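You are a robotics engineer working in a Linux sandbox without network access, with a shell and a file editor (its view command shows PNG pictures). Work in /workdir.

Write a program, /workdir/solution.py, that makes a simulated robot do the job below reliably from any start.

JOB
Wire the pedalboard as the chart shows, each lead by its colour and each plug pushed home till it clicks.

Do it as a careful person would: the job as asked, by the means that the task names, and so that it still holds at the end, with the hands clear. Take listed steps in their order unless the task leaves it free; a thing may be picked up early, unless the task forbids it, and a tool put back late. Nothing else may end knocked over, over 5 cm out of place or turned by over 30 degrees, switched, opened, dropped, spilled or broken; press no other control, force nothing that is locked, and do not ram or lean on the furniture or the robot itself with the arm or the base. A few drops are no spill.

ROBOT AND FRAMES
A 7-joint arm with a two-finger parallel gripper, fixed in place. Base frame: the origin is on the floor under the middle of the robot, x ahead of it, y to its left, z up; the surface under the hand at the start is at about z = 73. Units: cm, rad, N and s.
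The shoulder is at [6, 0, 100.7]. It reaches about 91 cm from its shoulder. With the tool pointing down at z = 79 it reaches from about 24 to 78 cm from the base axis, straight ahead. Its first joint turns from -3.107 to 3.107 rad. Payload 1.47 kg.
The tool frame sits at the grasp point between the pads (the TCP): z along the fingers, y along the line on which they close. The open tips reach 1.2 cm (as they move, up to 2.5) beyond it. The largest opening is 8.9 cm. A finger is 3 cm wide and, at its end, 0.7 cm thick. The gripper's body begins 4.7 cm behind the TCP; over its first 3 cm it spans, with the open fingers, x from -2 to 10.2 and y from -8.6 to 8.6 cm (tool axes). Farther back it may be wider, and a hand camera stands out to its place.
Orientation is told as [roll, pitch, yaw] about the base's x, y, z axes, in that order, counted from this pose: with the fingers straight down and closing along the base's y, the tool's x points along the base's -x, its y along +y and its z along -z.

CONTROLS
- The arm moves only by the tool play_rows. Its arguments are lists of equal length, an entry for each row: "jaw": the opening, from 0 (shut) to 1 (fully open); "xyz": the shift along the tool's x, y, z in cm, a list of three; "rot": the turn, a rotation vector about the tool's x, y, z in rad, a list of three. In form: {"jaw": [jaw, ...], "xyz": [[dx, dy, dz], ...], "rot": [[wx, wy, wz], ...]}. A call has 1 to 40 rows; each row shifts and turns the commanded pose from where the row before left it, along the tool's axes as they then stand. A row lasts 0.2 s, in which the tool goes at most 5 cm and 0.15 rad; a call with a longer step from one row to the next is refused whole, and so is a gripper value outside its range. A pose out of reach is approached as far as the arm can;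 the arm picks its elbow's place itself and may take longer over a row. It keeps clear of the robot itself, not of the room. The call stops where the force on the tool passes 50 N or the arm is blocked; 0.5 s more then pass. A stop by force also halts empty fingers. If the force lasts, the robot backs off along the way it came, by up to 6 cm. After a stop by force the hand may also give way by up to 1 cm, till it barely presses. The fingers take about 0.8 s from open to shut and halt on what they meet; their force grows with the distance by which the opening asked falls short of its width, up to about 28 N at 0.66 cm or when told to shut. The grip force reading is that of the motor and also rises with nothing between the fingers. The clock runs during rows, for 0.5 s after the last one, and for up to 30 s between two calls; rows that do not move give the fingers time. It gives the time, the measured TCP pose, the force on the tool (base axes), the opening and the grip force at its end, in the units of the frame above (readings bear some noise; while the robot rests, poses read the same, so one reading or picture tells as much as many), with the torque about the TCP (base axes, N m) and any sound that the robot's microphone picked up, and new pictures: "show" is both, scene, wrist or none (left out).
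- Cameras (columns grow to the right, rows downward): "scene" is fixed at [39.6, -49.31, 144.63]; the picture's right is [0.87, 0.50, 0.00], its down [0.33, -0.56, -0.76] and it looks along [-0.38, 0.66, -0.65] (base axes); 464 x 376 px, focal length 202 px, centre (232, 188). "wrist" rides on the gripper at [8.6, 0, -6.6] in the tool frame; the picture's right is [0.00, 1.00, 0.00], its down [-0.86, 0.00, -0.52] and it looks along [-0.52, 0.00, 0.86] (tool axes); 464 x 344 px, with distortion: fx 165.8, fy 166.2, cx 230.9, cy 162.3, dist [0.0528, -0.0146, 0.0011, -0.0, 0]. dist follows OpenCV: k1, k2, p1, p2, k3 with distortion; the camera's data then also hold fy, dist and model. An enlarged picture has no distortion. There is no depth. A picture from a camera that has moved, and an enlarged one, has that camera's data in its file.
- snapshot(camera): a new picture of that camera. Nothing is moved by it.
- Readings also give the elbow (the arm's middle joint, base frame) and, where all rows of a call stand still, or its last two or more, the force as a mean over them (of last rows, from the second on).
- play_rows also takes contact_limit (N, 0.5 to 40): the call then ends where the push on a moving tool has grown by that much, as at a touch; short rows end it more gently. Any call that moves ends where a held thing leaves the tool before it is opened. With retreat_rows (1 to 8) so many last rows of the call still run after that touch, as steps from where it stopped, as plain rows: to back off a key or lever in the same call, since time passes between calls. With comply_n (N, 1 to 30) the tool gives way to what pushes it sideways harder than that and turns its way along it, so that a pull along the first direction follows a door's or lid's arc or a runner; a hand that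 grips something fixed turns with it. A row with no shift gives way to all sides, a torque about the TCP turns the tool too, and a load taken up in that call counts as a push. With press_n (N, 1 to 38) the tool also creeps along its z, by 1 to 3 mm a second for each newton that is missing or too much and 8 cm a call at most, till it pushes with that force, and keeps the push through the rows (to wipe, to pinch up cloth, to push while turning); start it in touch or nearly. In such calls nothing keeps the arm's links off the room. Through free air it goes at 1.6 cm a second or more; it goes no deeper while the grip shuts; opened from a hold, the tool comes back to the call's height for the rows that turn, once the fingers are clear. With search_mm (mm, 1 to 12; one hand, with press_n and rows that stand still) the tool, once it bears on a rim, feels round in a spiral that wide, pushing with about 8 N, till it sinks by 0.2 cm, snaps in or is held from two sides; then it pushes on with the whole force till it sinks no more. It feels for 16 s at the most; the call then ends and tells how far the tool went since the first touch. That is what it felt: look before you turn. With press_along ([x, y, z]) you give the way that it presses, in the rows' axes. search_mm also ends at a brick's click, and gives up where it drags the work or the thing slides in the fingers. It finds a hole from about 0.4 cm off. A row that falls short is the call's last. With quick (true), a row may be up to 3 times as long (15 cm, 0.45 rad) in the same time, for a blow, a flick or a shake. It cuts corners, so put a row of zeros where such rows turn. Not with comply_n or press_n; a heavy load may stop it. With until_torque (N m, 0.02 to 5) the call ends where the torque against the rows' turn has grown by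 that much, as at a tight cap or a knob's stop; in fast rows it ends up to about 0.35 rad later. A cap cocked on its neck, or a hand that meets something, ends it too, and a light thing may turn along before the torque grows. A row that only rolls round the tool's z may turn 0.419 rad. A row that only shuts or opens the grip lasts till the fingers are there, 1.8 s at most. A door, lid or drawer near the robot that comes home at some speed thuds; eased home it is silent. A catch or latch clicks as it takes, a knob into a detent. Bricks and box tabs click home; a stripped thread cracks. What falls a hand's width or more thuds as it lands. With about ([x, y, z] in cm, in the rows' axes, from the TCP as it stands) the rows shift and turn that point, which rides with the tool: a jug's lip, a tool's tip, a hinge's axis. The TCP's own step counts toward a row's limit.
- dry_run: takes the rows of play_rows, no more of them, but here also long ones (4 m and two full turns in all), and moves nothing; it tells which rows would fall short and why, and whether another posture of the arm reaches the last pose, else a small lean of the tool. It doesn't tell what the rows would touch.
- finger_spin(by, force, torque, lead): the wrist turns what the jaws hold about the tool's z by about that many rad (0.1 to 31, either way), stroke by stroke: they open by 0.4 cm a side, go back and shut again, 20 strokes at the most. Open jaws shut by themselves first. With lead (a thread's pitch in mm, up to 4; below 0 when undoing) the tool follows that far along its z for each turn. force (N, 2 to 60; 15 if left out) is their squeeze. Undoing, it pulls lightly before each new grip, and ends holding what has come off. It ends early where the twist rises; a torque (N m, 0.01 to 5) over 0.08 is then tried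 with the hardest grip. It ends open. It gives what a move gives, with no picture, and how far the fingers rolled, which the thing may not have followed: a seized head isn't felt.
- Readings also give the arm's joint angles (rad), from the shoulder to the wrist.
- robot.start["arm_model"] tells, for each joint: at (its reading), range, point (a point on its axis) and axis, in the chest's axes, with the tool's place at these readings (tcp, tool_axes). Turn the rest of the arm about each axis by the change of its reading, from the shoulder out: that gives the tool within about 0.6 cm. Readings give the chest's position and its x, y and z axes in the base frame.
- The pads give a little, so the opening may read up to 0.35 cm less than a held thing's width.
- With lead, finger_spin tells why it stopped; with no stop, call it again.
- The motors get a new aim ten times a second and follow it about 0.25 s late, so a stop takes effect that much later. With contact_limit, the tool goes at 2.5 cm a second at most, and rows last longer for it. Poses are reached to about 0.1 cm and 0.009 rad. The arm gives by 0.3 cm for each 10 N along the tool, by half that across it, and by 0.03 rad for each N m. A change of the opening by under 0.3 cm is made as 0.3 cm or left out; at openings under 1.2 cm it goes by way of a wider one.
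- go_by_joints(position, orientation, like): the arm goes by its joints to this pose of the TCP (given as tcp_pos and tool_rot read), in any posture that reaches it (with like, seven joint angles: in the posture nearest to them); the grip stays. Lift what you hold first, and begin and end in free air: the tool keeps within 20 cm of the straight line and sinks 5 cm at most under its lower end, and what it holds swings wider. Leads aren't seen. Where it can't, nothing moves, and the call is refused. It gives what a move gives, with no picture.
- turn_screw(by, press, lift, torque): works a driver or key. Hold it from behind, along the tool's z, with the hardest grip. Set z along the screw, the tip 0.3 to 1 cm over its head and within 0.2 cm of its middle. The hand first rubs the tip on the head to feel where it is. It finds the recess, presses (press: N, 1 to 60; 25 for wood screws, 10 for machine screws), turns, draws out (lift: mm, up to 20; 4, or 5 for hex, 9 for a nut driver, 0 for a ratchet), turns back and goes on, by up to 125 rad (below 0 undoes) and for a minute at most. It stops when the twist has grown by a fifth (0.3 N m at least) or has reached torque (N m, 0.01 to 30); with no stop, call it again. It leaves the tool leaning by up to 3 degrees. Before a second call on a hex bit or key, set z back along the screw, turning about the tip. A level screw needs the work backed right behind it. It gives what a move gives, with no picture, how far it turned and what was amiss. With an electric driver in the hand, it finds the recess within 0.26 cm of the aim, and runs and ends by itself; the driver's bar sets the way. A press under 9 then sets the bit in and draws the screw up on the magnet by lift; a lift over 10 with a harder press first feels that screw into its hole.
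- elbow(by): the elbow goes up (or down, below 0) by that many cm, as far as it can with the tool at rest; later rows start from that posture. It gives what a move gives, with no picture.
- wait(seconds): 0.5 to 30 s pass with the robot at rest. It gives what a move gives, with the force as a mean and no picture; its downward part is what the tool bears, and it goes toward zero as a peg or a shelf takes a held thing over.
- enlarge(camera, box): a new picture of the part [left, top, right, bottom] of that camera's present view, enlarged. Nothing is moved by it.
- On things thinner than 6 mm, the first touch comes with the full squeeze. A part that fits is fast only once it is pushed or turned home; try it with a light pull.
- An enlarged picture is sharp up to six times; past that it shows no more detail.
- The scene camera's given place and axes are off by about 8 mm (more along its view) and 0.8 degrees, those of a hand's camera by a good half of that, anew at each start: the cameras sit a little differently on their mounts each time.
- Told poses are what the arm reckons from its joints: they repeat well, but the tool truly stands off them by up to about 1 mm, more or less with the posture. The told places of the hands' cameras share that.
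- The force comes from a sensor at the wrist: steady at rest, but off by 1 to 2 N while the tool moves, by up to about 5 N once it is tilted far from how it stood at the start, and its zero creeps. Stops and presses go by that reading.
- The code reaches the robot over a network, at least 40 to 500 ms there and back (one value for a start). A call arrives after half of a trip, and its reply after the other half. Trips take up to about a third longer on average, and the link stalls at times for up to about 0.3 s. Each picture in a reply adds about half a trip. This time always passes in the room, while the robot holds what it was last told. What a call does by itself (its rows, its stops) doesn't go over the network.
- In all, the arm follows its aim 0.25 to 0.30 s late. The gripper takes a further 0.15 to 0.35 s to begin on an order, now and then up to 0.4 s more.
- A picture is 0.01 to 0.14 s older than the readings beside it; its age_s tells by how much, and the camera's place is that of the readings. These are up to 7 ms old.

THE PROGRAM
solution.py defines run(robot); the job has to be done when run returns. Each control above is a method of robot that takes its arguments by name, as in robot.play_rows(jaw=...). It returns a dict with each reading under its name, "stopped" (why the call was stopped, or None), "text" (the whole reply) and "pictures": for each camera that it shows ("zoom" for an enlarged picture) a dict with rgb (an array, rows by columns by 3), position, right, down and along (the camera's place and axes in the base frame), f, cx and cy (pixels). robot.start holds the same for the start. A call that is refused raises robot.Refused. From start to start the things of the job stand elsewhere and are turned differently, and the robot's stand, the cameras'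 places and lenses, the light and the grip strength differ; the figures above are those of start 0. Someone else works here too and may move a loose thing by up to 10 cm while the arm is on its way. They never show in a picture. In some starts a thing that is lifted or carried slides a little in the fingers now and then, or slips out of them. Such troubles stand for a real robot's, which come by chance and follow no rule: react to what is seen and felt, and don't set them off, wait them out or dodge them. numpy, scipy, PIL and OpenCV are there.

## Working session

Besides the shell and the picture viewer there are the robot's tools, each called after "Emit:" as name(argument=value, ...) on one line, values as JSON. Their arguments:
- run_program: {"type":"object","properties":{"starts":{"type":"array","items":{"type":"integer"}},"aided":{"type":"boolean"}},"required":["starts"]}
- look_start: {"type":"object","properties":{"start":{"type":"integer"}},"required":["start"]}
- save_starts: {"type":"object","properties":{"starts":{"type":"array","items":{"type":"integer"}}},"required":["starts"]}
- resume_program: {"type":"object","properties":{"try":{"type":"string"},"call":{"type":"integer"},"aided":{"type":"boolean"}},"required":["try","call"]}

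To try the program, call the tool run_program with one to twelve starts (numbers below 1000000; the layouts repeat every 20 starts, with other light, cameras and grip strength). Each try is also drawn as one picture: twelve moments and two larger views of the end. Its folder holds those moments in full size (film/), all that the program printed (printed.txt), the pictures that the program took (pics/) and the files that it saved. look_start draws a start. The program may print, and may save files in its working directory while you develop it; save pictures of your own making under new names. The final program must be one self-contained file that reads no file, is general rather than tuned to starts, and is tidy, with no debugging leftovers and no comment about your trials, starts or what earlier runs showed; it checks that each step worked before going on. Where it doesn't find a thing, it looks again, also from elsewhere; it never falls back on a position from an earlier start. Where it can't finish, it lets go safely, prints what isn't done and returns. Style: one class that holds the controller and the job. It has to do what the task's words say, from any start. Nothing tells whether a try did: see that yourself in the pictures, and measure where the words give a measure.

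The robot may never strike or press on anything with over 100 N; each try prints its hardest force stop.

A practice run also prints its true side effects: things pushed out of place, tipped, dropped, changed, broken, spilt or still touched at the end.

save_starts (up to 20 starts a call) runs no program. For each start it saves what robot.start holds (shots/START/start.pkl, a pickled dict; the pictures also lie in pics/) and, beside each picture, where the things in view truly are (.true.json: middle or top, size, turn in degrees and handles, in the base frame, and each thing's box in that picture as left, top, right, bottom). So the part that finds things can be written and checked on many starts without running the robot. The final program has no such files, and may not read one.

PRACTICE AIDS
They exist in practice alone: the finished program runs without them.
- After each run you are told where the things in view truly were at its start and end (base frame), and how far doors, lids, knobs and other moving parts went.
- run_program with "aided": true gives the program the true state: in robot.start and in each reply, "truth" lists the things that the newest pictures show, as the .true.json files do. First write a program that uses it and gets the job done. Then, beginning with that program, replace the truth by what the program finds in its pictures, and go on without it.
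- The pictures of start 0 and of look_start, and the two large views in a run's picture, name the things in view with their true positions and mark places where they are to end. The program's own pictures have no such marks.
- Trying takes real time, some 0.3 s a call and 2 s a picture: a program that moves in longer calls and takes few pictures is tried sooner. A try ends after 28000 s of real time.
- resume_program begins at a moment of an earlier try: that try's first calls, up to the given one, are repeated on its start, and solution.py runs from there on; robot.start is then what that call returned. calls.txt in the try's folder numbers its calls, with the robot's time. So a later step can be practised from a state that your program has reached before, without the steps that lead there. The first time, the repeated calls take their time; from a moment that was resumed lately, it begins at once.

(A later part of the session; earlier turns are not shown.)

Emit:
run_program(starts=[0,1,2,5,7,9,11,12,13,14,15,18], aided=true)

```text
start 0: the program ran to its end; ended at 39 s after 31 calls; force stops 0; side effects: none; picture: runs/007_start0/film.png
truly, at the start (base frame, cm): red patch lead middle [20.8, 53.2, 74.3]; red jack plug middle [27.6, 43.8, 74.7], turned 125.0 degrees; red jack plug middle [30.3, 46.4, 74.7], turned 134.0 degrees; blue patch lead middle [62.3, 12.0, 74.3]; blue jack plug middle [53.8, 17.7, 74.7], turned 134.0 degrees; blue jack plug middle [56.5, 20.4, 74.7], turned 153.0 degrees; yellow power lead middle [13.5, 49.1, 74.2]; yellow power plug middle [18.7, 41.3, 74.5], turned 143.0 degrees; yellow power plug middle [21.3, 44.0, 74.5], turned 139.0 degrees; white power lead middle [37.5, 25.3, 74.2]; white power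 plug middle [29.5, 30.6, 74.5], turned 132.0 degrees; white power plug middle [32.2, 33.3, 74.5], turned 132.0 degrees; purple power lead middle [57.8, 5.2, 74.2]
truly, at the end (base frame, cm): red patch lead middle [20.8, 53.2, 74.3]; red jack plug middle [27.6, 43.8, 74.7], turned 125.0 degrees; red jack plug middle [30.3, 46.4, 74.7], turned 134.0 degrees; blue patch lead middle [62.3, 12.0, 74.3]; blue jack plug middle [53.8, 17.7, 74.7], turned 134.0 degrees; blue jack plug middle [56.5, 20.4, 74.7], turned 153.0 degrees; white power lead middle [37.5, 25.3, 74.2]; white power plug middle [29.5, 30.6, 74.5], turned 132.0 degrees; white power plug middle [32.2, 33.3, 74.5], turned 132.0 degrees; purple power lead middle [57.8, 5.2, 74.2]; pedalboard middle [51.6, 42.4, 78.4], turned -45.0 degrees; grey job board middle [51.6, 42.4, 73.5], turned -45.0 degrees; wiring chart middle [63.2, 54.1, 87.3], turned -45.0 degrees
fit [6, 6, 4, 5, 6, 6, 6, 6] 0.22 [46.95 37.6  78.8 ] 0.7891 [-0.343  0.095  0.389 -0.006  0.01   0.002]

start 1: the program ran to its end; ended at 44 s after 31 calls; force stops 0; side effects: none; picture: runs/007_start1/film.png
truly, at the start (base frame, cm): red patch lead middle [9.3, 65.1, 74.3]; red jack plug middle [16.1, 55.7, 74.7], turned 118.0 degrees; red jack plug middle [18.7, 58.3, 74.7], turned 134.0 degrees; blue patch lead middle [50.7, 23.8, 74.3]; blue jack plug middle [42.2, 29.5, 74.7], turned 127.0 degrees; blue jack plug middle [44.9, 32.2, 74.7], turned 169.0 degrees; yellow power lead middle [2.0, 61.1, 74.2]; yellow power plug middle [7.1, 53.3, 74.5], turned 140.0 degrees; yellow power plug middle [9.8, 55.9, 74.5], turned 141.0 degrees; white power lead middle [25.9, 37.2, 74.2]; white power plug middle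 [17.9, 42.5, 74.5], turned 129.0 degrees; white power plug middle [20.6, 45.2, 74.5], turned 134.0 degrees; purple power lead middle [46.1, 17.0, 74.2]; purple power plug middle [37.0, 23.4, 74.5], turned 135.0 degrees; purple power plug middle [39.7, 26.1, 74.5], turned 135.0 degrees
truly, at the end (base frame, cm): red patch lead middle [9.3, 65.1, 74.3]; red jack plug middle [16.1, 55.7, 74.7], turned 118.0 degrees; red jack plug middle [18.7, 58.3, 74.7], turned 134.0 degrees; blue patch lead middle [50.7, 23.8, 74.3]; blue jack plug middle [42.2, 29.5, 74.7], turned 127.0 degrees; blue jack plug middle [44.9, 32.2, 74.7], turned 169.0 degrees; yellow power lead middle [2.0, 61.1, 74.2]; yellow power plug middle [7.1, 53.3, 74.5], turned 140.0 degrees; yellow power plug middle [9.8, 55.9, 74.5], turned 141.0 degrees; white power lead middle [25.9, 37.2, 74.2]; white power plug middle [17.9, 42.5, 74.5], turned 129.0 degrees; white power plug middle [20.6, 45.2, 74.5], turned 134.0 degrees; purple power lead middle [46.1, 17.0, 74.2]; purple power plug middle [39.7, 26.1, 74.5], turned 135.0 degrees; pedalboard middle [40.0, 54.2, 78.4], turned -45.0 degrees; grey job board middle [40.1, 54.2, 73.5], turned -45.0 degrees
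fit [6, 6, 4, 6, 6, 6, 6, 6] 0.15 [35.26 49.45 78.84] 0.7849 [-0.01  -0.043  0.532 -0.004 -0.001  0.002]

start 2: the program ran to its end; ended at 44 s after 31 calls; force stops 0; side effects: none; picture: runs/007_start2/film.png
truly, at the start (base frame, cm): red patch lead middle [10.4, 56.7, 74.3]; red jack plug middle [17.3, 47.3, 74.7], turned 126.0 degrees; red jack plug middle [19.9, 50.0, 74.7], turned 135.0 degrees; blue patch lead middle [52.2, 15.7, 74.3]; blue jack plug middle [43.7, 21.4, 74.7], turned 134.0 degrees; blue jack plug middle [46.3, 24.1, 74.7], turned 153.0 degrees; yellow power lead middle [3.1, 52.5, 74.2]; yellow power plug middle [8.4, 44.8, 74.5], turned 144.0 degrees; yellow power plug middle [11.0, 47.5, 74.5], turned 139.0 degrees; white power lead middle [27.3, 28.9, 74.2]; white power plug middle [19.3, 34.1, 74.5], turned 132.0 degrees; white power plug middle [21.9, 36.8, 74.5], turned 132.0 degrees; purple power lead middle [47.7, 8.9, 74.2]
truly, at the end (base frame, cm): red patch lead middle [10.4, 56.7, 74.3]; red jack plug middle [17.3, 47.3, 74.7], turned 126.0 degrees; red jack plug middle [19.9, 50.0, 74.7], turned 135.0 degrees; blue patch lead middle [52.2, 15.7, 74.3]; blue jack plug middle [43.7, 21.4, 74.7], turned 134.0 degrees; blue jack plug middle [46.3, 24.1, 74.7], turned 153.0 degrees; yellow power lead middle [3.1, 52.5, 74.2]; yellow power plug middle [8.4, 44.8, 74.5], turned 144.0 degrees; yellow power plug middle [11.0, 47.5, 74.5], turned 139.0 degrees; white power lead middle [27.3, 28.9, 74.2]; white power plug middle [19.3, 34.1, 74.5], turned 132.0 degrees; white power plug middle [21.9, 36.8, 74.5], turned 132.0 degrees; purple power lead middle [47.7, 8.9, 74.2]; purple power plug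 middle [41.2, 17.9, 74.5], turned 139.0 degrees; pedalboard middle [41.3, 46.0, 78.4], turned -44.0 degrees; grey job board middle [41.3, 46.0, 73.5], turned -44.0 degrees
fit [6, 6, 4, 6, 6, 6, 6, 6] 0.17 [36.62 41.18 78.89] 0.7954 [-0.004 -0.016  0.01  -0.009 -0.007 -0.01 ]

start 5: the program ran to its end; ended at 40 s after 31 calls; force stops 0; side effects: none; picture: runs/007_start5/film.png
truly, at the start (base frame, cm): red patch lead middle [10.3, 64.4, 74.3]; red jack plug middle [17.1, 54.9, 74.7], turned 125.0 degrees; red jack plug middle [19.8, 57.6, 74.7], turned 134.0 degrees; blue patch lead middle [51.7, 23.0, 74.3]; blue jack plug middle [43.2, 28.7, 74.7], turned 134.0 degrees; blue jack plug middle [45.9, 31.4, 74.7], turned 152.0 degrees; yellow power lead middle [3.0, 60.3, 74.2]; yellow power plug middle [8.2, 52.5, 74.5], turned 143.0 degrees; yellow power plug middle [10.9, 55.2, 74.5], turned 138.0 degrees; white power lead middle [26.9, 36.4, 74.2]; white power plug middle [18.9, 41.7, 74.5], turned 131.0 degrees; white power plug middle [21.6, 44.4, 74.5], turned 131.0 degrees; purple power lead middle [47.1, 16.3, 74.2]; purple power plug middle [40.7, 25.3, 74.5], turned 138.0 degrees
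truly, at the end (base frame, cm): red patch lead middle [10.3, 64.4, 74.3]; red jack plug middle [17.1, 54.9, 74.7], turned 125.0 degrees; red jack plug middle [19.8, 57.6, 74.7], turned 134.0 degrees; blue patch lead middle [51.7, 23.0, 74.3]; blue jack plug middle [43.2, 28.7, 74.7], turned 134.0 degrees; blue jack plug middle [45.9, 31.4, 74.7], turned 152.0 degrees; yellow power lead middle [3.0, 60.3, 74.2]; white power lead middle [26.9, 36.4, 74.2]; white power plug middle [18.9, 41.7, 74.5], turned 131.0 degrees; white power plug middle [21.6, 44.4, 74.5], turned 131.0 degrees; purple power lead middle [47.1, 16.3, 74.2]; purple power plug middle [40.7, 25.3, 74.5], turned 138.0 degrees; pedalboard middle [41.1, 53.4, 78.4], turned -45.0 degrees; grey job board middle [41.1, 53.4, 73.5], turned -45.0 degrees; wiring chart middle [52.7, 65.1, 87.3], turned -45.0 degrees
fit [6, 6, 4, 6, 6, 6, 4, 6] 0.25 [36.33 48.59 78.86] 0.7866 [-0.185 -0.367 -0.22   0.001 -0.005  0.   ]

start 7: the program ran to its end; ended at 53 s after 31 calls; force stops 0; side effects: none; picture: runs/007_start7/film.png
truly, at the start (base frame, cm): red patch lead middle [16.4, 72.2, 74.3]; red jack plug middle [23.1, 62.7, 74.7], turned 118.0 degrees; red jack plug middle [25.8, 65.4, 74.7], turned 134.0 degrees; blue patch lead middle [57.7, 30.9, 74.3]; blue jack plug middle [49.3, 36.6, 74.7], turned 127.0 degrees; blue jack plug middle [52.0, 39.2, 74.7], turned 169.0 degrees; yellow power lead middle [9.0, 68.1, 74.2]; yellow power plug middle [14.2, 60.3, 74.5], turned 140.0 degrees; yellow power plug middle [16.9, 63.0, 74.5], turned 141.0 degrees; white power lead middle [33.0, 44.3, 74.2]; purple power lead middle [53.2, 24.1, 74.2]; purple power plug middle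 [44.1, 30.5, 74.5], turned 135.0 degrees; purple power plug middle [46.8, 33.1, 74.5], turned 135.0 degrees
truly, at the end (base frame, cm): red patch lead middle [16.4, 72.2, 74.3]; red jack plug middle [23.1, 62.7, 74.7], turned 118.0 degrees; red jack plug middle [25.8, 65.4, 74.7], turned 134.0 degrees; blue patch lead middle [57.7, 30.9, 74.3]; blue jack plug middle [49.3, 36.6, 74.7], turned 127.0 degrees; blue jack plug middle [52.0, 39.2, 74.7], turned 169.0 degrees; yellow power lead middle [9.0, 68.1, 74.2]; yellow power plug middle [14.2, 60.3, 74.5], turned 140.0 degrees; yellow power plug middle [16.9, 63.0, 74.5], turned 141.0 degrees; white power lead middle [33.0, 44.3, 74.2]; white power plug middle [25.0, 49.6, 74.5], turned 129.0 degrees; white power plug middle [27.7, 52.2, 74.5], turned 134.0 degrees; purple power plug middle [46.8, 33.1, 74.5], turned 135.0 degrees; pedalboard middle [47.1, 61.2, 78.4], turned -45.0 degrees; grey job board middle [47.1, 61.3, 73.5], turned -45.0 degrees; wiring chart middle [58.8, 72.9, 87.3], turned -45.0 degrees
fit [6, 6, 4, 6, 6, 5, 5, 6] 0.23 [42.43 56.41 78.82] 0.785 [ 0.314  0.26  -0.861 -0.001 -0.006  0.002]

start 9: the program ran to its end; ended at 46 s after 31 calls; force stops 0; side effects: none; picture: runs/007_start9/film.png
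truly, at the start (base frame, cm): red patch lead middle [12.8, 61.6, 74.3]; red jack plug middle [19.6, 52.1, 74.7], turned 118.0 degrees; red jack plug middle [22.3, 54.8, 74.7], turned 134.0 degrees; blue patch lead middle [54.2, 20.2, 74.3]; blue jack plug middle [45.8, 25.9, 74.7], turned 127.0 degrees; blue jack plug middle [48.4, 28.6, 74.7], turned 169.0 degrees; yellow power lead middle [5.5, 57.5, 74.2]; yellow power plug middle [10.7, 49.7, 74.5], turned 140.0 degrees; yellow power plug middle [13.3, 52.4, 74.5], turned 141.0 degrees; white power lead middle [29.4, 33.7, 74.2]; white power plug middle [21.4, 38.9, 74.5], turned 129.0 degrees; white power plug middle [24.1, 41.6, 74.5], turned 134.0 degrees; purple power lead middle [49.6, 13.5, 74.2]; purple power plug middle [40.5, 19.9, 74.5], turned 135.0 degrees; purple power plug middle [43.2, 22.5, 74.5], turned 135.0 degrees; pedalboard middle [43.6, 50.6, 78.4], turned -45.0 degrees
truly, at the end (base frame, cm): red patch lead middle [12.8, 61.6, 74.3]; red jack plug middle [19.6, 52.1, 74.7], turned 118.0 degrees; red jack plug middle [22.3, 54.8, 74.7], turned 134.0 degrees; blue patch lead middle [54.2, 20.2, 74.3]; blue jack plug middle [45.8, 25.9, 74.7], turned 127.0 degrees; blue jack plug middle [48.4, 28.6, 74.7], turned 169.0 degrees; yellow power lead middle [5.5, 57.5, 74.2]; yellow power plug middle [10.7, 49.7, 74.5], turned 140.0 degrees; yellow power plug middle [13.3, 52.4, 74.5], turned 141.0 degrees; white power lead middle [29.4, 33.7, 74.2]; white power plug middle [21.4, 38.9, 74.5], turned 129.0 degrees; white power plug middle [24.1, 41.6, 74.5], turned 134.0 degrees; purple power lead middle [49.6, 13.5, 74.2]; purple power plug middle [40.5, 19.9, 74.5], turned 135.0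 degrees; purple power plug middle [43.2, 22.5, 74.5], turned 135.0 degrees; pedalboard middle [43.6, 50.6, 78.4], turned -45.0 degrees
fit [6, 6, 4, 5, 6, 5, 5, 6] 0.21 [38.78 45.9  78.85] 0.7856 [ 0.184  0.573 -0.654  0.006 -0.004  0.005]

start 11: the program ran to its end; ended at 39 s after 31 calls; force stops 0; side effects: none; picture: runs/007_start11/film.png
truly, at the start (base frame, cm): red patch lead middle [19.9, 61.6, 74.3]; red jack plug middle [26.7, 52.1, 74.7], turned 118.0 degrees; red jack plug middle [29.3, 54.8, 74.7], turned 134.0 degrees; blue patch lead middle [61.3, 20.2, 74.3]; blue jack plug middle [52.8, 25.9, 74.7], turned 127.0 degrees; blue jack plug middle [55.5, 28.6, 74.7], turned 169.0 degrees; yellow power lead middle [12.6, 57.5, 74.2]; yellow power plug middle [17.7, 49.7, 74.5], turned 140.0 degrees; yellow power plug middle [20.4, 52.4, 74.5], turned 141.0 degrees; white power lead middle [36.5, 33.7, 74.2]; white power plug middle [28.5, 38.9, 74.5], turned 129.0 degrees; white power plug middle [31.2, 41.6, 74.5], turned 134.0 degrees; purple power lead middle [56.7, 13.5, 74.2]
truly, at the end (base frame, cm): red patch lead middle [19.9, 61.6, 74.3]; red jack plug middle [26.7, 52.1, 74.7], turned 118.0 degrees; red jack plug middle [29.3, 54.8, 74.7], turned 134.0 degrees; blue patch lead middle [61.3, 20.2, 74.3]; blue jack plug middle [52.8, 25.9, 74.7], turned 127.0 degrees; blue jack plug middle [55.5, 28.6, 74.7], turned 169.0 degrees; yellow power lead middle [12.6, 57.5, 74.2]; white power lead middle [36.5, 33.7, 74.2]; white power plug middle [28.5, 38.9, 74.5], turned 129.0 degrees; white power plug middle [31.2, 41.6, 74.5], turned 134.0 degrees; purple power lead middle [56.7, 13.5, 74.2]; purple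 power plug middle [50.3, 22.5, 74.5], turned 135.0 degrees; pedalboard middle [50.6, 50.6, 78.4], turned -45.0 degrees; grey job board middle [50.7, 50.7, 73.5], turned -45.0 degrees; wiring chart middle [62.3, 62.3, 87.3], turned -45.0 degrees
fit [6, 6, 4, 6, 6, 6, 6, 6] 0.22 [45.98 45.87 78.82] 0.7856 [-0.07  -0.061  0.685 -0.004 -0.006 -0.004]

start 12: the program ran to its end; ended at 38 s after 31 calls; force stops 0; side effects: none; picture: runs/007_start12/film.png
truly, at the start (base frame, cm): red patch lead middle [16.4, 65.1, 74.3]; red jack plug middle [23.1, 55.7, 74.7], turned 118.0 degrees; red jack plug middle [25.8, 58.3, 74.7], turned 134.0 degrees; blue patch lead middle [57.7, 23.8, 74.3]; blue jack plug middle [49.3, 29.5, 74.7], turned 127.0 degrees; blue jack plug middle [52.0, 32.2, 74.7], turned 169.0 degrees; yellow power lead middle [9.0, 61.1, 74.2]; yellow power plug middle [14.2, 53.3, 74.5], turned 140.0 degrees; yellow power plug middle [16.9, 55.9, 74.5], turned 141.0 degrees; white power lead middle [33.0, 37.2, 74.2]; white power plug middle [25.0, 42.5, 74.5], turned 129.0 degrees; white power plug middle [27.7, 45.2, 74.5], turned 134.0 degrees; purple power lead middle [53.2, 17.0, 74.2]; purple power plug middle [44.1, 23.4, 74.5], turned 135.0 degrees; purple power plug middle [46.8, 26.1, 74.5], turned 135.0 degrees
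truly, at the end (base frame, cm): red patch lead middle [16.4, 65.1, 74.3]; red jack plug middle [23.1, 55.7, 74.7], turned 118.0 degrees; red jack plug middle [25.8, 58.3, 74.7], turned 134.0 degrees; blue patch lead middle [57.7, 23.8, 74.3]; blue jack plug middle [49.3, 29.5, 74.7], turned 127.0 degrees; blue jack plug middle [52.0, 32.2, 74.7], turned 169.0 degrees; yellow power lead middle [9.0, 61.1, 74.2]; yellow power plug middle [14.2, 53.3, 74.5], turned 140.0 degrees; yellow power plug middle [16.9, 55.9, 74.5], turned 141.0 degrees; white power lead middle [33.0, 37.2, 74.2]; white power plug middle [25.0, 42.5, 74.5], turned 129.0 degrees; white power plug middle [27.7, 45.2, 74.5], turned 134.0 degrees; purple power plug middle [46.8, 26.1, 74.5], turned 135.0 degrees; pedalboard middle [47.1, 54.2, 78.4], turned -45.0 degrees; grey job board middle [47.1, 54.2, 73.5], turned -45.0 degrees; wiring chart middle [58.8, 65.8, 87.3], turned -45.0 degrees
fit [6, 6, 4, 5, 6, 5, 5, 6] 0.17 [42.48 49.42 78.82] 0.7861 [-0.28   0.432 -0.424 -0.001 -0.    -0.005]

start 13: the program ran to its end; ended at 48 s after 31 calls; force stops 0; side effects: none; picture: runs/007_start13/film.png
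truly, at the start (base frame, cm): red patch lead middle [16.4, 72.2, 74.3]; red jack plug middle [23.1, 62.7, 74.7], turned 118.0 degrees; red jack plug middle [25.8, 65.4, 74.7], turned 134.0 degrees; blue patch lead middle [57.7, 30.9, 74.3]; blue jack plug middle [49.3, 36.6, 74.7], turned 127.0 degrees; blue jack plug middle [52.0, 39.2, 74.7], turned 169.0 degrees; yellow power lead middle [9.0, 68.1, 74.2]; yellow power plug middle [14.2, 60.3, 74.5], turned 140.0 degrees; yellow power plug middle [16.9, 63.0, 74.5], turned 141.0 degrees; white power lead middle [33.0, 44.3, 74.2]; white power plug middle [25.0, 49.6, 74.5], turned 129.0 degrees; white power plug middle [27.7, 52.2, 74.5], turned 134.0 degrees; purple power lead middle [53.2, 24.1, 74.2]; purple power plug middle [44.1, 30.5, 74.5], turned 135.0 degrees; purple power plug middle [46.8, 33.1, 74.5], turned 135.0 degrees
truly, at the end (base frame, cm): red patch lead middle [16.4, 72.2, 74.3]; red jack plug middle [23.1, 62.7, 74.7], turned 118.0 degrees; red jack plug middle [25.8, 65.4, 74.7], turned 134.0 degrees; blue patch lead middle [57.7, 30.9, 74.3]; blue jack plug middle [49.3, 36.6, 74.7], turned 127.0 degrees; blue jack plug middle [52.0, 39.2, 74.7], turned 169.0 degrees; yellow power lead middle [9.0, 68.1, 74.2]; yellow power plug middle [14.2, 60.3, 74.5], turned 140.0 degrees; yellow power plug middle [16.9, 63.0, 74.5], turned 141.0 degrees; white power lead middle [33.0, 44.3, 74.2]; white power plug middle [25.0, 49.6, 74.5], turned 129.0 degrees; white power plug middle [27.7, 52.2, 74.5], turned 134.0 degrees; purple power lead middle [53.2, 24.1, 74.2]; purple power plug middle [44.1, 30.5, 74.5], turned 135.0 degrees; pedalboard middle [47.1, 61.2, 78.4], turned -45.0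 degrees; grey job board middle [47.1, 61.3, 73.5], turned -45.0 degrees
fit [6, 6, 4, 5, 6, 6, 6, 6] 0.19 [42.55 56.57 78.87] 0.784 [-0.177  0.404  0.285  0.003  0.005 -0.003]

start 14: the program ran to its end; ended at 36 s after 31 calls; force stops 0; side effects: none; picture: runs/007_start14/film.png
truly, at the start (base frame, cm): red patch lead middle [47.6, 39.5, 74.3]; red jack plug middle [45.7, 28.0, 74.7], turned 73.0 degrees; red jack plug middle [49.5, 28.0, 74.7], turned 89.0 degrees; blue patch lead middle [47.6, -19.0, 74.3]; blue jack plug middle [45.7, -9.0, 74.7], turned 82.0 degrees; blue jack plug middle [49.5, -9.0, 74.7], turned 124.0 degrees; yellow power lead middle [39.6, 41.8, 74.2]; yellow power plug middle [37.7, 32.6, 74.5], turned 95.0 degrees; yellow power plug middle [41.5, 32.6, 74.5], turned 96.0 degrees; white power lead middle [39.6, 8.0, 74.2]; white power plug middle [37.7, 17.4, 74.5], turned 84.0 degrees; white power plug middle [41.5, 17.4, 74.5], turned 89.0 degrees; purple power lead middle [39.6, -20.5, 74.2]; purple power plug middle [37.7, -9.6, 74.5], turned 90.0 degrees; purple power plug middle [41.5, -9.6, 74.5], turned 90.0 degrees
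truly, at the end (base frame, cm): red patch lead middle [47.6, 39.5, 74.3]; red jack plug middle [45.7, 28.0, 74.7], turned 73.0 degrees; red jack plug middle [49.5, 28.0, 74.7], turned 89.0 degrees; blue patch lead middle [47.6, -19.0, 74.3]; blue jack plug middle [45.7, -9.0, 74.7], turned 82.0 degrees; blue jack plug middle [49.5, -9.0, 74.7], turned 124.0 degrees; yellow power lead middle [39.6, 41.8, 74.2]; yellow power plug middle [37.7, 32.6, 74.5], turned 95.0 degrees; yellow power plug middle [41.5, 32.6, 74.5], turned 96.0 degrees; white power lead middle [39.6, 8.0, 74.2]; white power plug middle [37.7, 17.4, 74.5], turned 84.0 degrees; white power plug middle [41.5, 17.4, 74.5], turned 89.0 degrees; purple power plug middle [41.5, -9.6, 74.5], turned 90.0 degrees; pedalboard middle [61.6, 10.0, 78.4], turned -90.0 degrees; grey job board middle [61.6, 10.0, 73.5], turned -90.0 degrees; wiring chart middle [78.1, 10.0, 87.3], turned -90.0 degrees
fit [6, 6, 4, 6, 6, 6, 6, 6] 0.16 [54.86  9.94 78.86] 0.0017 [-0.171  0.042 -0.053  0.004 -0.003  0.012]

start 15: the program ran to its end; ended at 45 s after 31 calls; force stops 0; side effects: none; picture: runs/007_start15/film.png
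truly, at the start (base frame, cm): red patch lead middle [12.8, 61.6, 74.3]; red jack plug middle [19.6, 52.1, 74.7], turned 118.0 degrees; red jack plug middle [22.3, 54.8, 74.7], turned 134.0 degrees; blue patch lead middle [54.2, 20.2, 74.3]; blue jack plug middle [45.8, 25.9, 74.7], turned 127.0 degrees; blue jack plug middle [48.4, 28.6, 74.7], turned 169.0 degrees; yellow power lead middle [5.5, 57.5, 74.2]; yellow power plug middle [10.7, 49.7, 74.5], turned 140.0 degrees; yellow power plug middle [13.3, 52.4, 74.5], turned 141.0 degrees; white power lead middle [29.4, 33.7, 74.2]; purple power lead middle [49.6, 13.5, 74.2]; purple power plug middle [40.5, 19.9, 74.5], turned 135.0 degrees; purple power plug middle [43.2, 22.5, 74.5], turned 135.0 degrees
truly, at the end (base frame, cm): red patch lead middle [12.8, 61.6, 74.3]; red jack plug middle [19.6, 52.1, 74.7], turned 118.0 degrees; red jack plug middle [22.3, 54.8, 74.7], turned 134.0 degrees; blue patch lead middle [54.2, 20.2, 74.3]; blue jack plug middle [45.8, 25.9, 74.7], turned 127.0 degrees; blue jack plug middle [48.4, 28.6, 74.7], turned 169.0 degrees; yellow power lead middle [5.5, 57.5, 74.2]; yellow power plug middle [10.7, 49.7, 74.5], turned 140.0 degrees; yellow power plug middle [13.3, 52.4, 74.5], turned 141.0 degrees; white power lead middle [29.4, 33.7, 74.2]; white power plug middle [21.4, 38.9, 74.5], turned 129.0 degrees; white power plug middle [24.1, 41.6, 74.5], turned 134.0 degrees; purple power plug middle [43.2, 22.5, 74.5], turned 135.0 degrees; pedalboard middle [43.6, 50.6, 78.4], turned -45.0 degrees; grey job board middle [43.6, 50.7, 73.5], turned -45.0 degrees; wiring chart middle [55.2, 62.3, 87.3], turned -45.0 degrees
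fit [6, 6, 4, 6, 6, 6, 5, 6] 0.16 [38.92 45.91 78.78] 0.7856 [-0.297 -0.203 -0.189 -0.003 -0.004  0.002]

start 18: the program crashed; ended at 13 s after 11 calls; force stops 0; side effects: none; picture: runs/007_start18/film.png
truly, at the start (base frame, cm): red patch lead middle [12.8, 54.5, 74.3]; red jack plug middle [19.6, 45.0, 74.7], turned 118.0 degrees; red jack plug middle [22.3, 47.7, 74.7], turned 134.0 degrees; blue patch lead middle [54.2, 13.2, 74.3]; blue jack plug middle [45.8, 18.9, 74.7], turned 127.0 degrees; blue jack plug middle [48.4, 21.6, 74.7], turned 169.0 degrees; yellow power lead middle [5.5, 50.4, 74.2]; yellow power plug middle [10.7, 42.7, 74.5], turned 140.0 degrees; yellow power plug middle [13.3, 45.3, 74.5], turned 141.0 degrees; white power lead middle [29.4, 26.6, 74.2]; white power plug middle [21.4, 31.9, 74.5], turned 129.0 degrees; white power plug middle [24.1, 34.6, 74.5], turned 134.0 degrees; purple power lead middle [49.6, 6.4, 74.2]
truly, at the end (base frame, cm): red patch lead middle [12.8, 54.5, 74.3]; red jack plug middle [19.6, 45.0, 74.7], turned 118.0 degrees; red jack plug middle [22.3, 47.7, 74.7], turned 134.0 degrees; yellow power lead middle [5.5, 50.4, 74.2]; yellow power plug middle [10.7, 42.7, 74.5], turned 140.0 degrees; white power lead middle [29.4, 26.6, 74.2]; wiring chart middle [55.2, 55.2, 87.3], turned -45.0 degrees; pedalboard middle [43.6, 43.6, 78.4], turned -45.0 degrees; grey job board middle [43.6, 43.6, 73.5], turned -45.0 degrees
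Traceback (most recent call last):
  File "solution.py", line 360, in run
    j.find_board()
    ~~~~~~~~~~~~^^
  File "solution.py", line 332, in find_board
    raise Trouble("the pedalboard was not found")
<run_path>.Trouble: the pedalboard was not found
```

```bash
cd /workdir; ls; ls dev runs; cat dev/job.py
```

```text
dev
pics
runs
shots
solution.py
start0
dev:
a.png
b.png
base.py
coarse.py
exp1.py
geo1.py
geo2.py
hooks.py
job.py
lg.py
m_scene0.png
m_scene1.png
m_wrist0.png
m_wrist1.png
mont.py

runs:
002_start8
003_start8
004_start8
005_start8
006_start7
006_start8
007_start0
007_start1
007_start11
007_start12
007_start13
007_start14
007_start15
007_start18
007_start2
007_start5
007_start7
007_start9
"""Wire the pedalboard as its chart shows. Units are cm, rad and N."""
from types import SimpleNamespace as Record

import cv2
import numpy as np
from scipy.optimize import least_squares
from scipy.spatial.transform import Rotation

# The board's frame: origin in the middle of the row of sockets, x into the boxes, y to the left, z up.
BOXES = ("orange", "black", "green", "blue")
BOX_Y = (15.9, 5.3, -5.3, -15.9)
SOCKETS = np.array([[0.0, y + dy, 0.0] for y in BOX_Y for dy in (3.0, 0.0, -3.0)])
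TAKES_JACK = [box != "black" and i != 1 for box in BOXES for i in range(3)]
MAT_Z, BOX_TOP, KNOB_TOP = -4.8, 2.6, 4.1
USUAL_SOCKET_HEIGHT = 78.8

# Hue, its tolerance and the least saturation.
BOX_HUES = {"orange": (21, 9, 0.62), "green": (135, 30, 0.35), "blue": (218, 16, 0.5)}

FULL_OPENING = 8.88
CAMERA = np.array([8.6, 0.0, -6.6])
POINTING_DOWN = np.diag([-1.0, 1.0, -1.0])
UP = np.array([0.0, 0.0, 1.0])


class Trouble(Exception):
    """A step did not work."""


def turn(yaw=0.0, pitch=0.0, roll=0.0):
    return Rotation.from_euler("xyz", [roll, pitch, yaw]).as_matrix()


def wrap(angle):
    return (angle + np.pi) % (2 * np.pi) - np.pi


def ramp(value, middle, width):
    """A soft step from 0 to 1."""
    return np.clip((value - middle) / width + 0.5, 0.0, 1.0).astype(np.float32)


def hue_map(rgb, hue, tolerance, saturation):
    """How well each pixel has a colour, from 0 to 1."""
    hsv = cv2.cvtColor(np.asarray(rgb, np.float32) / 255, cv2.COLOR_RGB2HSV)
    off = np.abs((hsv[..., 0] - hue + 180) % 360 - 180)
    return ramp(-off, -tolerance, 6) * ramp(hsv[..., 1], saturation, 0.15) * ramp(hsv[..., 2], 0.08, 0.08)


def plane(origin, across, down, columns, rows):
    """The points of a grid in space, as rows by columns by 3."""
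    return origin + columns[None, :, None] * np.asarray(across) + rows[:, None, None] * np.asarray(down)


def peak(score):
    """The highest value of a map and its (column, row), to a fraction of a cell."""
    row, column = np.unravel_index(np.argmax(score), score.shape)
    place = np.array([column, row], float)
    for axis, line, at in ((0, score[row], column), (1, score[:, column], row)):
        if 0 < at < len(line) - 1:
            a, b, c = line[at - 1:at + 2]
            place[axis] += 0.5 * (a - c) / min(a - 2 * b + c, -1e-9)
    return float(score[row, column]), place


class PedalboardJob:
    """The controller and the job."""

    def __init__(self, robot):
        self.robot = robot
        self.mount = np.zeros(6)
        self.origin, self.yaw = np.zeros(3), 0.0
        self.jaw = 1.0
        self.read(robot.start)
        self.aim, self.aim_axes = self.tcp, self.axes

    # ------------------------------------------------------------------ frames

    def place(self, point):
        """From the board's frame to the base frame."""
        return self.origin + np.asarray(point, float) @ turn(self.yaw).T

    def local(self, point):
        """From the base frame to the board's frame."""
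        return (np.asarray(point, float) - self.origin) @ turn(self.yaw)

    def facing(self, heading=0.0, pitch=0.0, roll=0.0):
        """The tool's axes, with the camera behind the fingers and the heading counted from the board's x."""
        return turn(self.yaw + heading, pitch, roll) @ POINTING_DOWN

    # ------------------------------------------------------------------ moving

    def read(self, reply):
        self.reply = reply
        self.tcp = np.array(reply["tcp_pos"], float)
        self.axes = turn(*reply["tool_rot"][::-1]) @ POINTING_DOWN
        self.force = np.array(reply["wrist_force"], float)
        self.opening = reply["opening"]
        return reply

    def follow(self, poses, step=3.0, swing=0.13, rest=0, **options):
        """Go through poses in straight lines; tells why the arm stopped early, or None."""
        rows, at, axes = [], self.aim, self.aim_axes
        for position, goal in poses:
            spin = Rotation.from_matrix(axes.T @ goal).as_rotvec()
            count = int(max(1, np.ceil(np.linalg.norm(position - at) / step), np.ceil(np.linalg.norm(spin) / swing)))
            shift = (position - at) / count
            for _ in range(count):
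                rows.append(((axes.T @ shift).tolist(), (spin / count).tolist()))
                axes = axes @ Rotation.from_rotvec(spin / count).as_matrix()
            at, axes = position, goal
        rows += [([0.0] * 3, [0.0] * 3)] * rest
        for first in range(0, len(rows), 40):
            xyz, rot = map(list, zip(*rows[first:first + 40]))
            self.read(self.robot.play_rows(jaw=[self.jaw] * len(xyz), xyz=xyz, rot=rot, **options))
            if self.reply["stopped"]:
                self.aim, self.aim_axes = self.tcp, self.axes
                return self.reply["stopped"]
        self.aim, self.aim_axes = at, axes
        return None

    def go(self, position, axes=None, **options):
        return self.follow([(np.asarray(position, float), self.aim_axes if axes is None else axes)], **options)

    def wrist_angle(self, position, heading, side):
        """The last joint's angle with the elbow upright. The board is faced near either end of its range."""
        return side * np.pi + wrap(np.arctan2(position[1], position[0] - 6.0) - self.yaw) - heading

    def travel(self, position, heading, side, pitch=0.0, roll=0.0):
        """With an empty hand, go high over the work to a pose, with the wrist wound to the given side."""
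        safe = self.origin[2] + 14.0
        if self.tcp[2] < safe - 0.5:
            self.go([*self.aim[:2], safe])
        above = np.array([*position[:2], max(position[2], safe)])
        wrist = self.wrist_angle(above, heading, side)
        easy = np.clip(wrist, -2.7, 2.7)
        axes = self.facing(heading, pitch, roll)
        if abs(self.reply["joint angles"][6] - easy) > 1.5:
            yaw = wrap(self.yaw + heading + wrist - easy)
            like = [np.arctan2(above[1], above[0] - 6.0), -0.1, 0.0, 2.1, 0.0, 1.1, easy]
            self.read(self.robot.go_by_joints(position=above.tolist(), orientation=[0.0, 0.0, float(yaw)],
                                              like=[float(angle) for angle in like]))
            self.aim, self.aim_axes = above, turn(yaw) @ POINTING_DOWN
        stopped = self.follow([(above, axes), (np.asarray(position, float), axes)], step=4.0)
        if stopped or np.linalg.norm(self.tcp - position) > 1.0:
            raise Trouble(f"the arm did not get to its place ({stopped})")

    def put_camera(self, point, heading=0.0, pitch=0.0, roll=0.0, side=None):
        """Bring the hand's camera to a point of the board's frame."""
        position = self.place(point) - self.facing(heading, pitch, roll) @ CAMERA
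        if side is None:
            side = np.sign(heading) if abs(heading) > 0.5 else np.sign(self.reply["joint angles"][6]) or 1
        self.travel(position, heading, side, pitch, roll)

    # ------------------------------------------------------------------ seeing

    def view(self, picture, on_hand=True):
        u, _, vt = np.linalg.svd(np.array([picture["right"], picture["down"], picture["along"]]).T)
        return Record(rgb=picture["rgb"], position=np.array(picture["position"], float), axes=u @ vt,
                      focal=np.array([picture["f"], picture.get("fy", picture["f"])]),
                      centre=np.array([picture["cx"], picture["cy"]]), dist=picture.get("dist"),
                      tcp=self.tcp, tool=self.axes if on_hand else None)

    def camera(self, view, mount=None):
        """The place and axes of a view's camera, set right for how it sits on the hand."""
        if view.tool is None:
            return view.position, view.axes
        mount = self.mount if mount is None else mount
        return view.position + view.tool @ mount[:3], view.axes @ Rotation.from_rotvec(mount[3:]).as_matrix()

    def project(self, view, points, mount=None):
        position, axes = self.camera(view, mount)
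        seen = (points - position) @ axes
        xy = seen[..., :2] / np.maximum(seen[..., 2:], 1e-3)
        if view.dist is not None:
            k1, k2, p1, p2, k3 = view.dist
            x, y = np.clip(xy[..., :1], -2, 2), np.clip(xy[..., 1:], -2, 2)
            r2 = np.minimum(x * x + y * y, 3.5)
            skew = np.concatenate([2 * p1 * x * y + p2 * (r2 + 2 * x * x), p1 * (r2 + 2 * y * y) + 2 * p2 * x * y], -1)
            xy = xy * (1 + r2 * (k1 + r2 * (k2 + r2 * k3))) + skew
        return xy * view.focal + view.centre

    def sample(self, view, points, image=None):
        """What a view shows at a grid of points; zero outside the picture."""
        pixels = np.clip(self.project(view, points), -99, 9999).astype(np.float32)
        image = view.rgb if image is None else image
        return cv2.remap(image.astype(np.float32), pixels[..., 0], pixels[..., 1], cv2.INTER_LINEAR)

    def shows(self, view, points, margin=0):
        pixels = self.project(view, points)
        return np.all((pixels >= margin) & (pixels <= np.array(view.rgb.shape[1::-1]) - 1 - margin), axis=-1)

    def snapshot(self, camera="wrist"):
        return self.view(self.robot.snapshot(camera=camera)["pictures"][camera], camera == "wrist")

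    def enlarge(self, points, margin=8):
        """An enlarged picture from the hand's camera of the part that holds these points."""
        start = self.robot.start
        lens = self.view(start["pictures"]["wrist"])
        carried = self.axes @ (turn(*start["tool_rot"][::-1]) @ POINTING_DOWN).T
        lens.position, lens.axes = self.tcp + carried @ (lens.position - start["tcp_pos"]), carried @ lens.axes
        pixels, size = self.project(lens, np.asarray(points)), np.array(lens.rgb.shape[1::-1])
        low, high = np.clip(pixels.min(0) - margin, 0, size), np.clip(pixels.max(0) + margin, 0, size)
        half = np.maximum((high - low) / 2, size / 11)
        middle = np.clip((low + high) / 2, half, size - half)
        box = [int(round(edge)) for edge in (*(middle - half), *(middle + half))]
        return self.view(self.robot.enlarge(camera="wrist", box=box)["pictures"]["zoom"])

    # ------------------------------------------------------------------ the board

    def guess_boards(self, views):
        """Likely (x, y, yaw) of the board, from the tops of its coloured boxes; the best come first."""
        span = np.arange(-110.0, 111.0)
        floor = plane(UP * (USUAL_SOCKET_HEIGHT + BOX_TOP), [1, 0, 0], [0, 1, 0], span, span)
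        found = {name: sum(self.sample(view, floor, hue_map(view.rgb, *hue)) for view in views) / len(views)
                 for name, hue in BOX_HUES.items()}
        near = plane(np.zeros(3), [1, 0, 0], [0, 1, 0], span[82:-82], span[82:-82])
        yaws, scores = np.radians(np.arange(0, 360, 4)), []
        for yaw in yaws:
            x, y, _ = np.moveaxis(near @ turn(yaw), -1, 0)
            roots = []
            for name, seen in found.items():
                beyond = np.maximum(np.abs(x - 6.0) - 6.0, np.abs(y - BOX_Y[BOXES.index(name)]) - 4.7)
                top, rim = beyond < 0, (beyond >= 0) & (beyond < 3)
                fit = cv2.filter2D(seen, -1, (top / top.sum() - 0.7 * rim / rim.sum()).astype(np.float32))
                roots.append(np.sqrt(np.maximum(fit, 0)))
            faces_robot = (floor @ turn(yaw))[..., 0] > np.maximum(0.5 * np.hypot(*floor.T[:2]).T, 30)
            scores.append(np.mean(roots, 0) ** 2 * faces_robot)
        scores, guesses = np.array(scores), []
        while len(guesses) < 3 and scores.max() > 0.15:
            k, row, column = np.unravel_index(scores.argmax(), scores.shape)
            guesses.append((span[column], span[row], wrap(yaws[k])))
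            scores[:, np.hypot(*(floor - floor[row, column]).T[:2]).T < 12] = 0
        return guesses

    def ring_maps(self, view, radii, half_width=22.0, half_height=1.7, middle=0.0, cell=0.04):
        """How much each point of the boxes' front looks like a socket's ring, for each of some radii."""
        columns, rows = np.arange(-half_width, half_width, cell) + middle, np.arange(-half_height, half_height, cell)
        grid = self.place(plane(np.zeros(3), [0, 1, 0], UP, columns, rows))
        grey = self.sample(view, grid, view.rgb.min(2))
        reach = int(0.56 / cell)
        distance = np.hypot(*np.mgrid[-reach:reach + 1, -reach:reach + 1]) * cell
        inside = self.shows(view, grid).astype(np.uint8)
        whole = cv2.erode(inside, np.ones((2 * reach + 1,) * 2, np.uint8), borderValue=0)
        grey += np.indices(grey.shape).sum(0) % 2 * 4
        maps = [np.pad(cv2.matchTemplate(grey, np.exp(-((distance - radius) / 0.055) ** 2).astype(np.float32),
                                         cv2.TM_CCOEFF_NORMED), reach) * whole for radius in radii]
        return Record(maps=maps, corner=np.array([columns[0], rows[0]]), cell=cell)

    def find_rings(self, view, slack):
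        """The sockets that a view shows, each with its pixel. All may be off together by the slack."""
        rings = self.ring_maps(view, (0.36, 0.41), half_height=slack + 0.9, half_width=20.0 + slack)
        reach, windows = int(slack / rings.cell) + 5, []
        for socket, jack in zip(SOCKETS, TAKES_JACK):
            column, row = np.round((socket[1:] - rings.corner) / rings.cell).astype(int)
            window = rings.maps[jack][row - reach:row + reach + 1, column - reach:column + reach + 1]
            windows.append((window, rings.corner + rings.cell * np.array([column - reach, row - reach])))
        together = sum(cv2.dilate(np.maximum(window - 0.35, 0), np.ones((7, 7), np.uint8)) for window, _ in windows)
        common = np.round(peak(cv2.GaussianBlur(together, (0, 0), 2.0))[1]).astype(int)
        low, found = np.maximum(common - 10, 0), {}
        for index, (window, corner) in enumerate(windows):
            score, at = peak(window[low[1]:common[1] + 11, low[0]:common[0] + 11])
            if score > 0.6:
                found[index] = self.project(view, self.place([0.0, *(corner + rings.cell * (low + at))]))
        return found

    def fit_board(self, sightings, with_mount):
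        """Fit the board's pose, and the camera's seat on the hand if asked, to the rings seen in some views."""
        sightings = [(view, list(found), np.array(list(found.values()))) for view, found in sightings if found]
        height = self.origin[2]

        def misfit(x):
            mount, errors = (x[4:10] if with_mount else self.mount), x[10:].reshape(-1, 3)
            parts = [x[4:7] / 0.6, x[7:10] / 0.012, errors.ravel() / 0.05, [(x[2] - height) / (3.0 if with_mount else 0.05)]]
            for (view, indices, pixels), error in zip(sightings, errors):
                points = x[:3] + error + SOCKETS[indices] @ turn(x[3]).T
                parts.append((self.project(view, points, mount) - pixels).ravel() / 0.6)
            return np.concatenate(parts)

        first = np.r_[self.origin, self.yaw, self.mount, np.zeros(3 * len(sightings))]
        fit = least_squares(misfit, first, loss="soft_l1", f_scale=2.0, x_scale="jac")
        self.origin, self.yaw = fit.x[:3], fit.x[3]
        if with_mount:
            self.mount = fit.x[4:10]
        return np.sqrt(np.mean(fit.fun ** 2))

    def lock_on_board(self):
        """From a rough pose of the board to a close one, by its row of rings; gives the views' sightings."""
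        self.put_camera([-18.0, 0.0, 13.0], pitch=-0.35)
        views = [self.enlarge(self.place([[0, 0, -4], [0, sign * 22, -4], [0, sign * 22, 4]])) for sign in (1, -1)]
        shifts = np.arange(-4.0, 4.0, 0.2)
        grid = plane(np.zeros(3), [1, 0, 0], [0, 1, 0], shifts, shifts)
        yaws = np.arange(-0.14, 0.14, 0.01)
        points = np.array([grid[:, :, None] + SOCKETS @ turn(yaw).T for yaw in yaws])
        seen = np.zeros(points.shape[:-1])
        for view in views:
            rings = self.ring_maps(view, (0.31, 0.36, 0.41, 0.47), half_width=27.0, half_height=5.0, cell=0.05)
            score = cv2.dilate(ramp(np.max(rings.maps, 0), 0.6, 0.2), np.ones((17, 17), np.uint8))
            score = cv2.GaussianBlur(score, (0, 0), 5.0)
            eye = self.local(self.camera(view)[0])
            on_front = eye[1:] + (points - eye)[..., 1:] * (eye[0] / (eye[0] - points[..., :1]))
            cells = np.clip(np.round((on_front - rings.corner) / rings.cell).astype(int), 0, np.array(score.shape[::-1]) - 1)
            seen = np.maximum(seen, score[cells[..., 1], cells[..., 0]])
        k, row, column = np.unravel_index(seen.sum(-1).argmax(), seen.shape[:-1])
        self.origin, self.yaw = self.place(grid[row, column]), self.yaw + yaws[k]
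        return [(view, self.find_rings(view, 0.6)) for view in views]

    def calibrate(self, sightings):
        """Look at the sockets with the hand turned several ways, to learn how the camera sits on it."""
        side = np.sign(self.reply["joint angles"][6]) or 1
        for point, heading, pitch, roll in (([-13.0, 0.0, 15.0], 0.0, 0.3, 0.0),
                                            ([-15.0, -4 * side, 14.0], 0.3 * side, -0.2, 0.4),
                                            ([-15.0, -4 * side, 14.0], 0.3 * side, -0.2, -0.4),
                                            ([-12.0, -12 * side, 14.0], 1.3 * side, 0.0, 0.0),
                                            ([-12.0, 12 * side, 14.0], -1.3 * side, 0.0, 0.0),
                                            ([-18.0, 0.0, 9.0], -0.3 * side, -0.6, 0.0)):
            self.put_camera(point, heading, pitch, roll, side=np.sign(heading) or side)
            view = self.enlarge(self.place([[0, y, z] for y in (-9, 9) for z in (-1, 1)]))
            sightings.append((view, self.find_rings(view, 1.1)))
            error = self.fit_board(sightings, with_mount=True)
        if error > 2.0 or sum(len(found) >= 2 for _, found in sightings) < 6:
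            raise Trouble("the views of the sockets do not agree")

    def find_board(self):
        views = [self.view(picture, name == "wrist") for name, picture in self.robot.start["pictures"].items()]
        for x, y, yaw in self.guess_boards(views):
            self.origin, self.yaw = np.array([x, y, USUAL_SOCKET_HEIGHT]), yaw
            sightings = self.lock_on_board()
            if len({index for _, found in sightings for index in found}) >= 10:
                self.fit_board(sightings, with_mount=True)
                return self.calibrate(sightings)
        raise Trouble("the pedalboard was not found")
```

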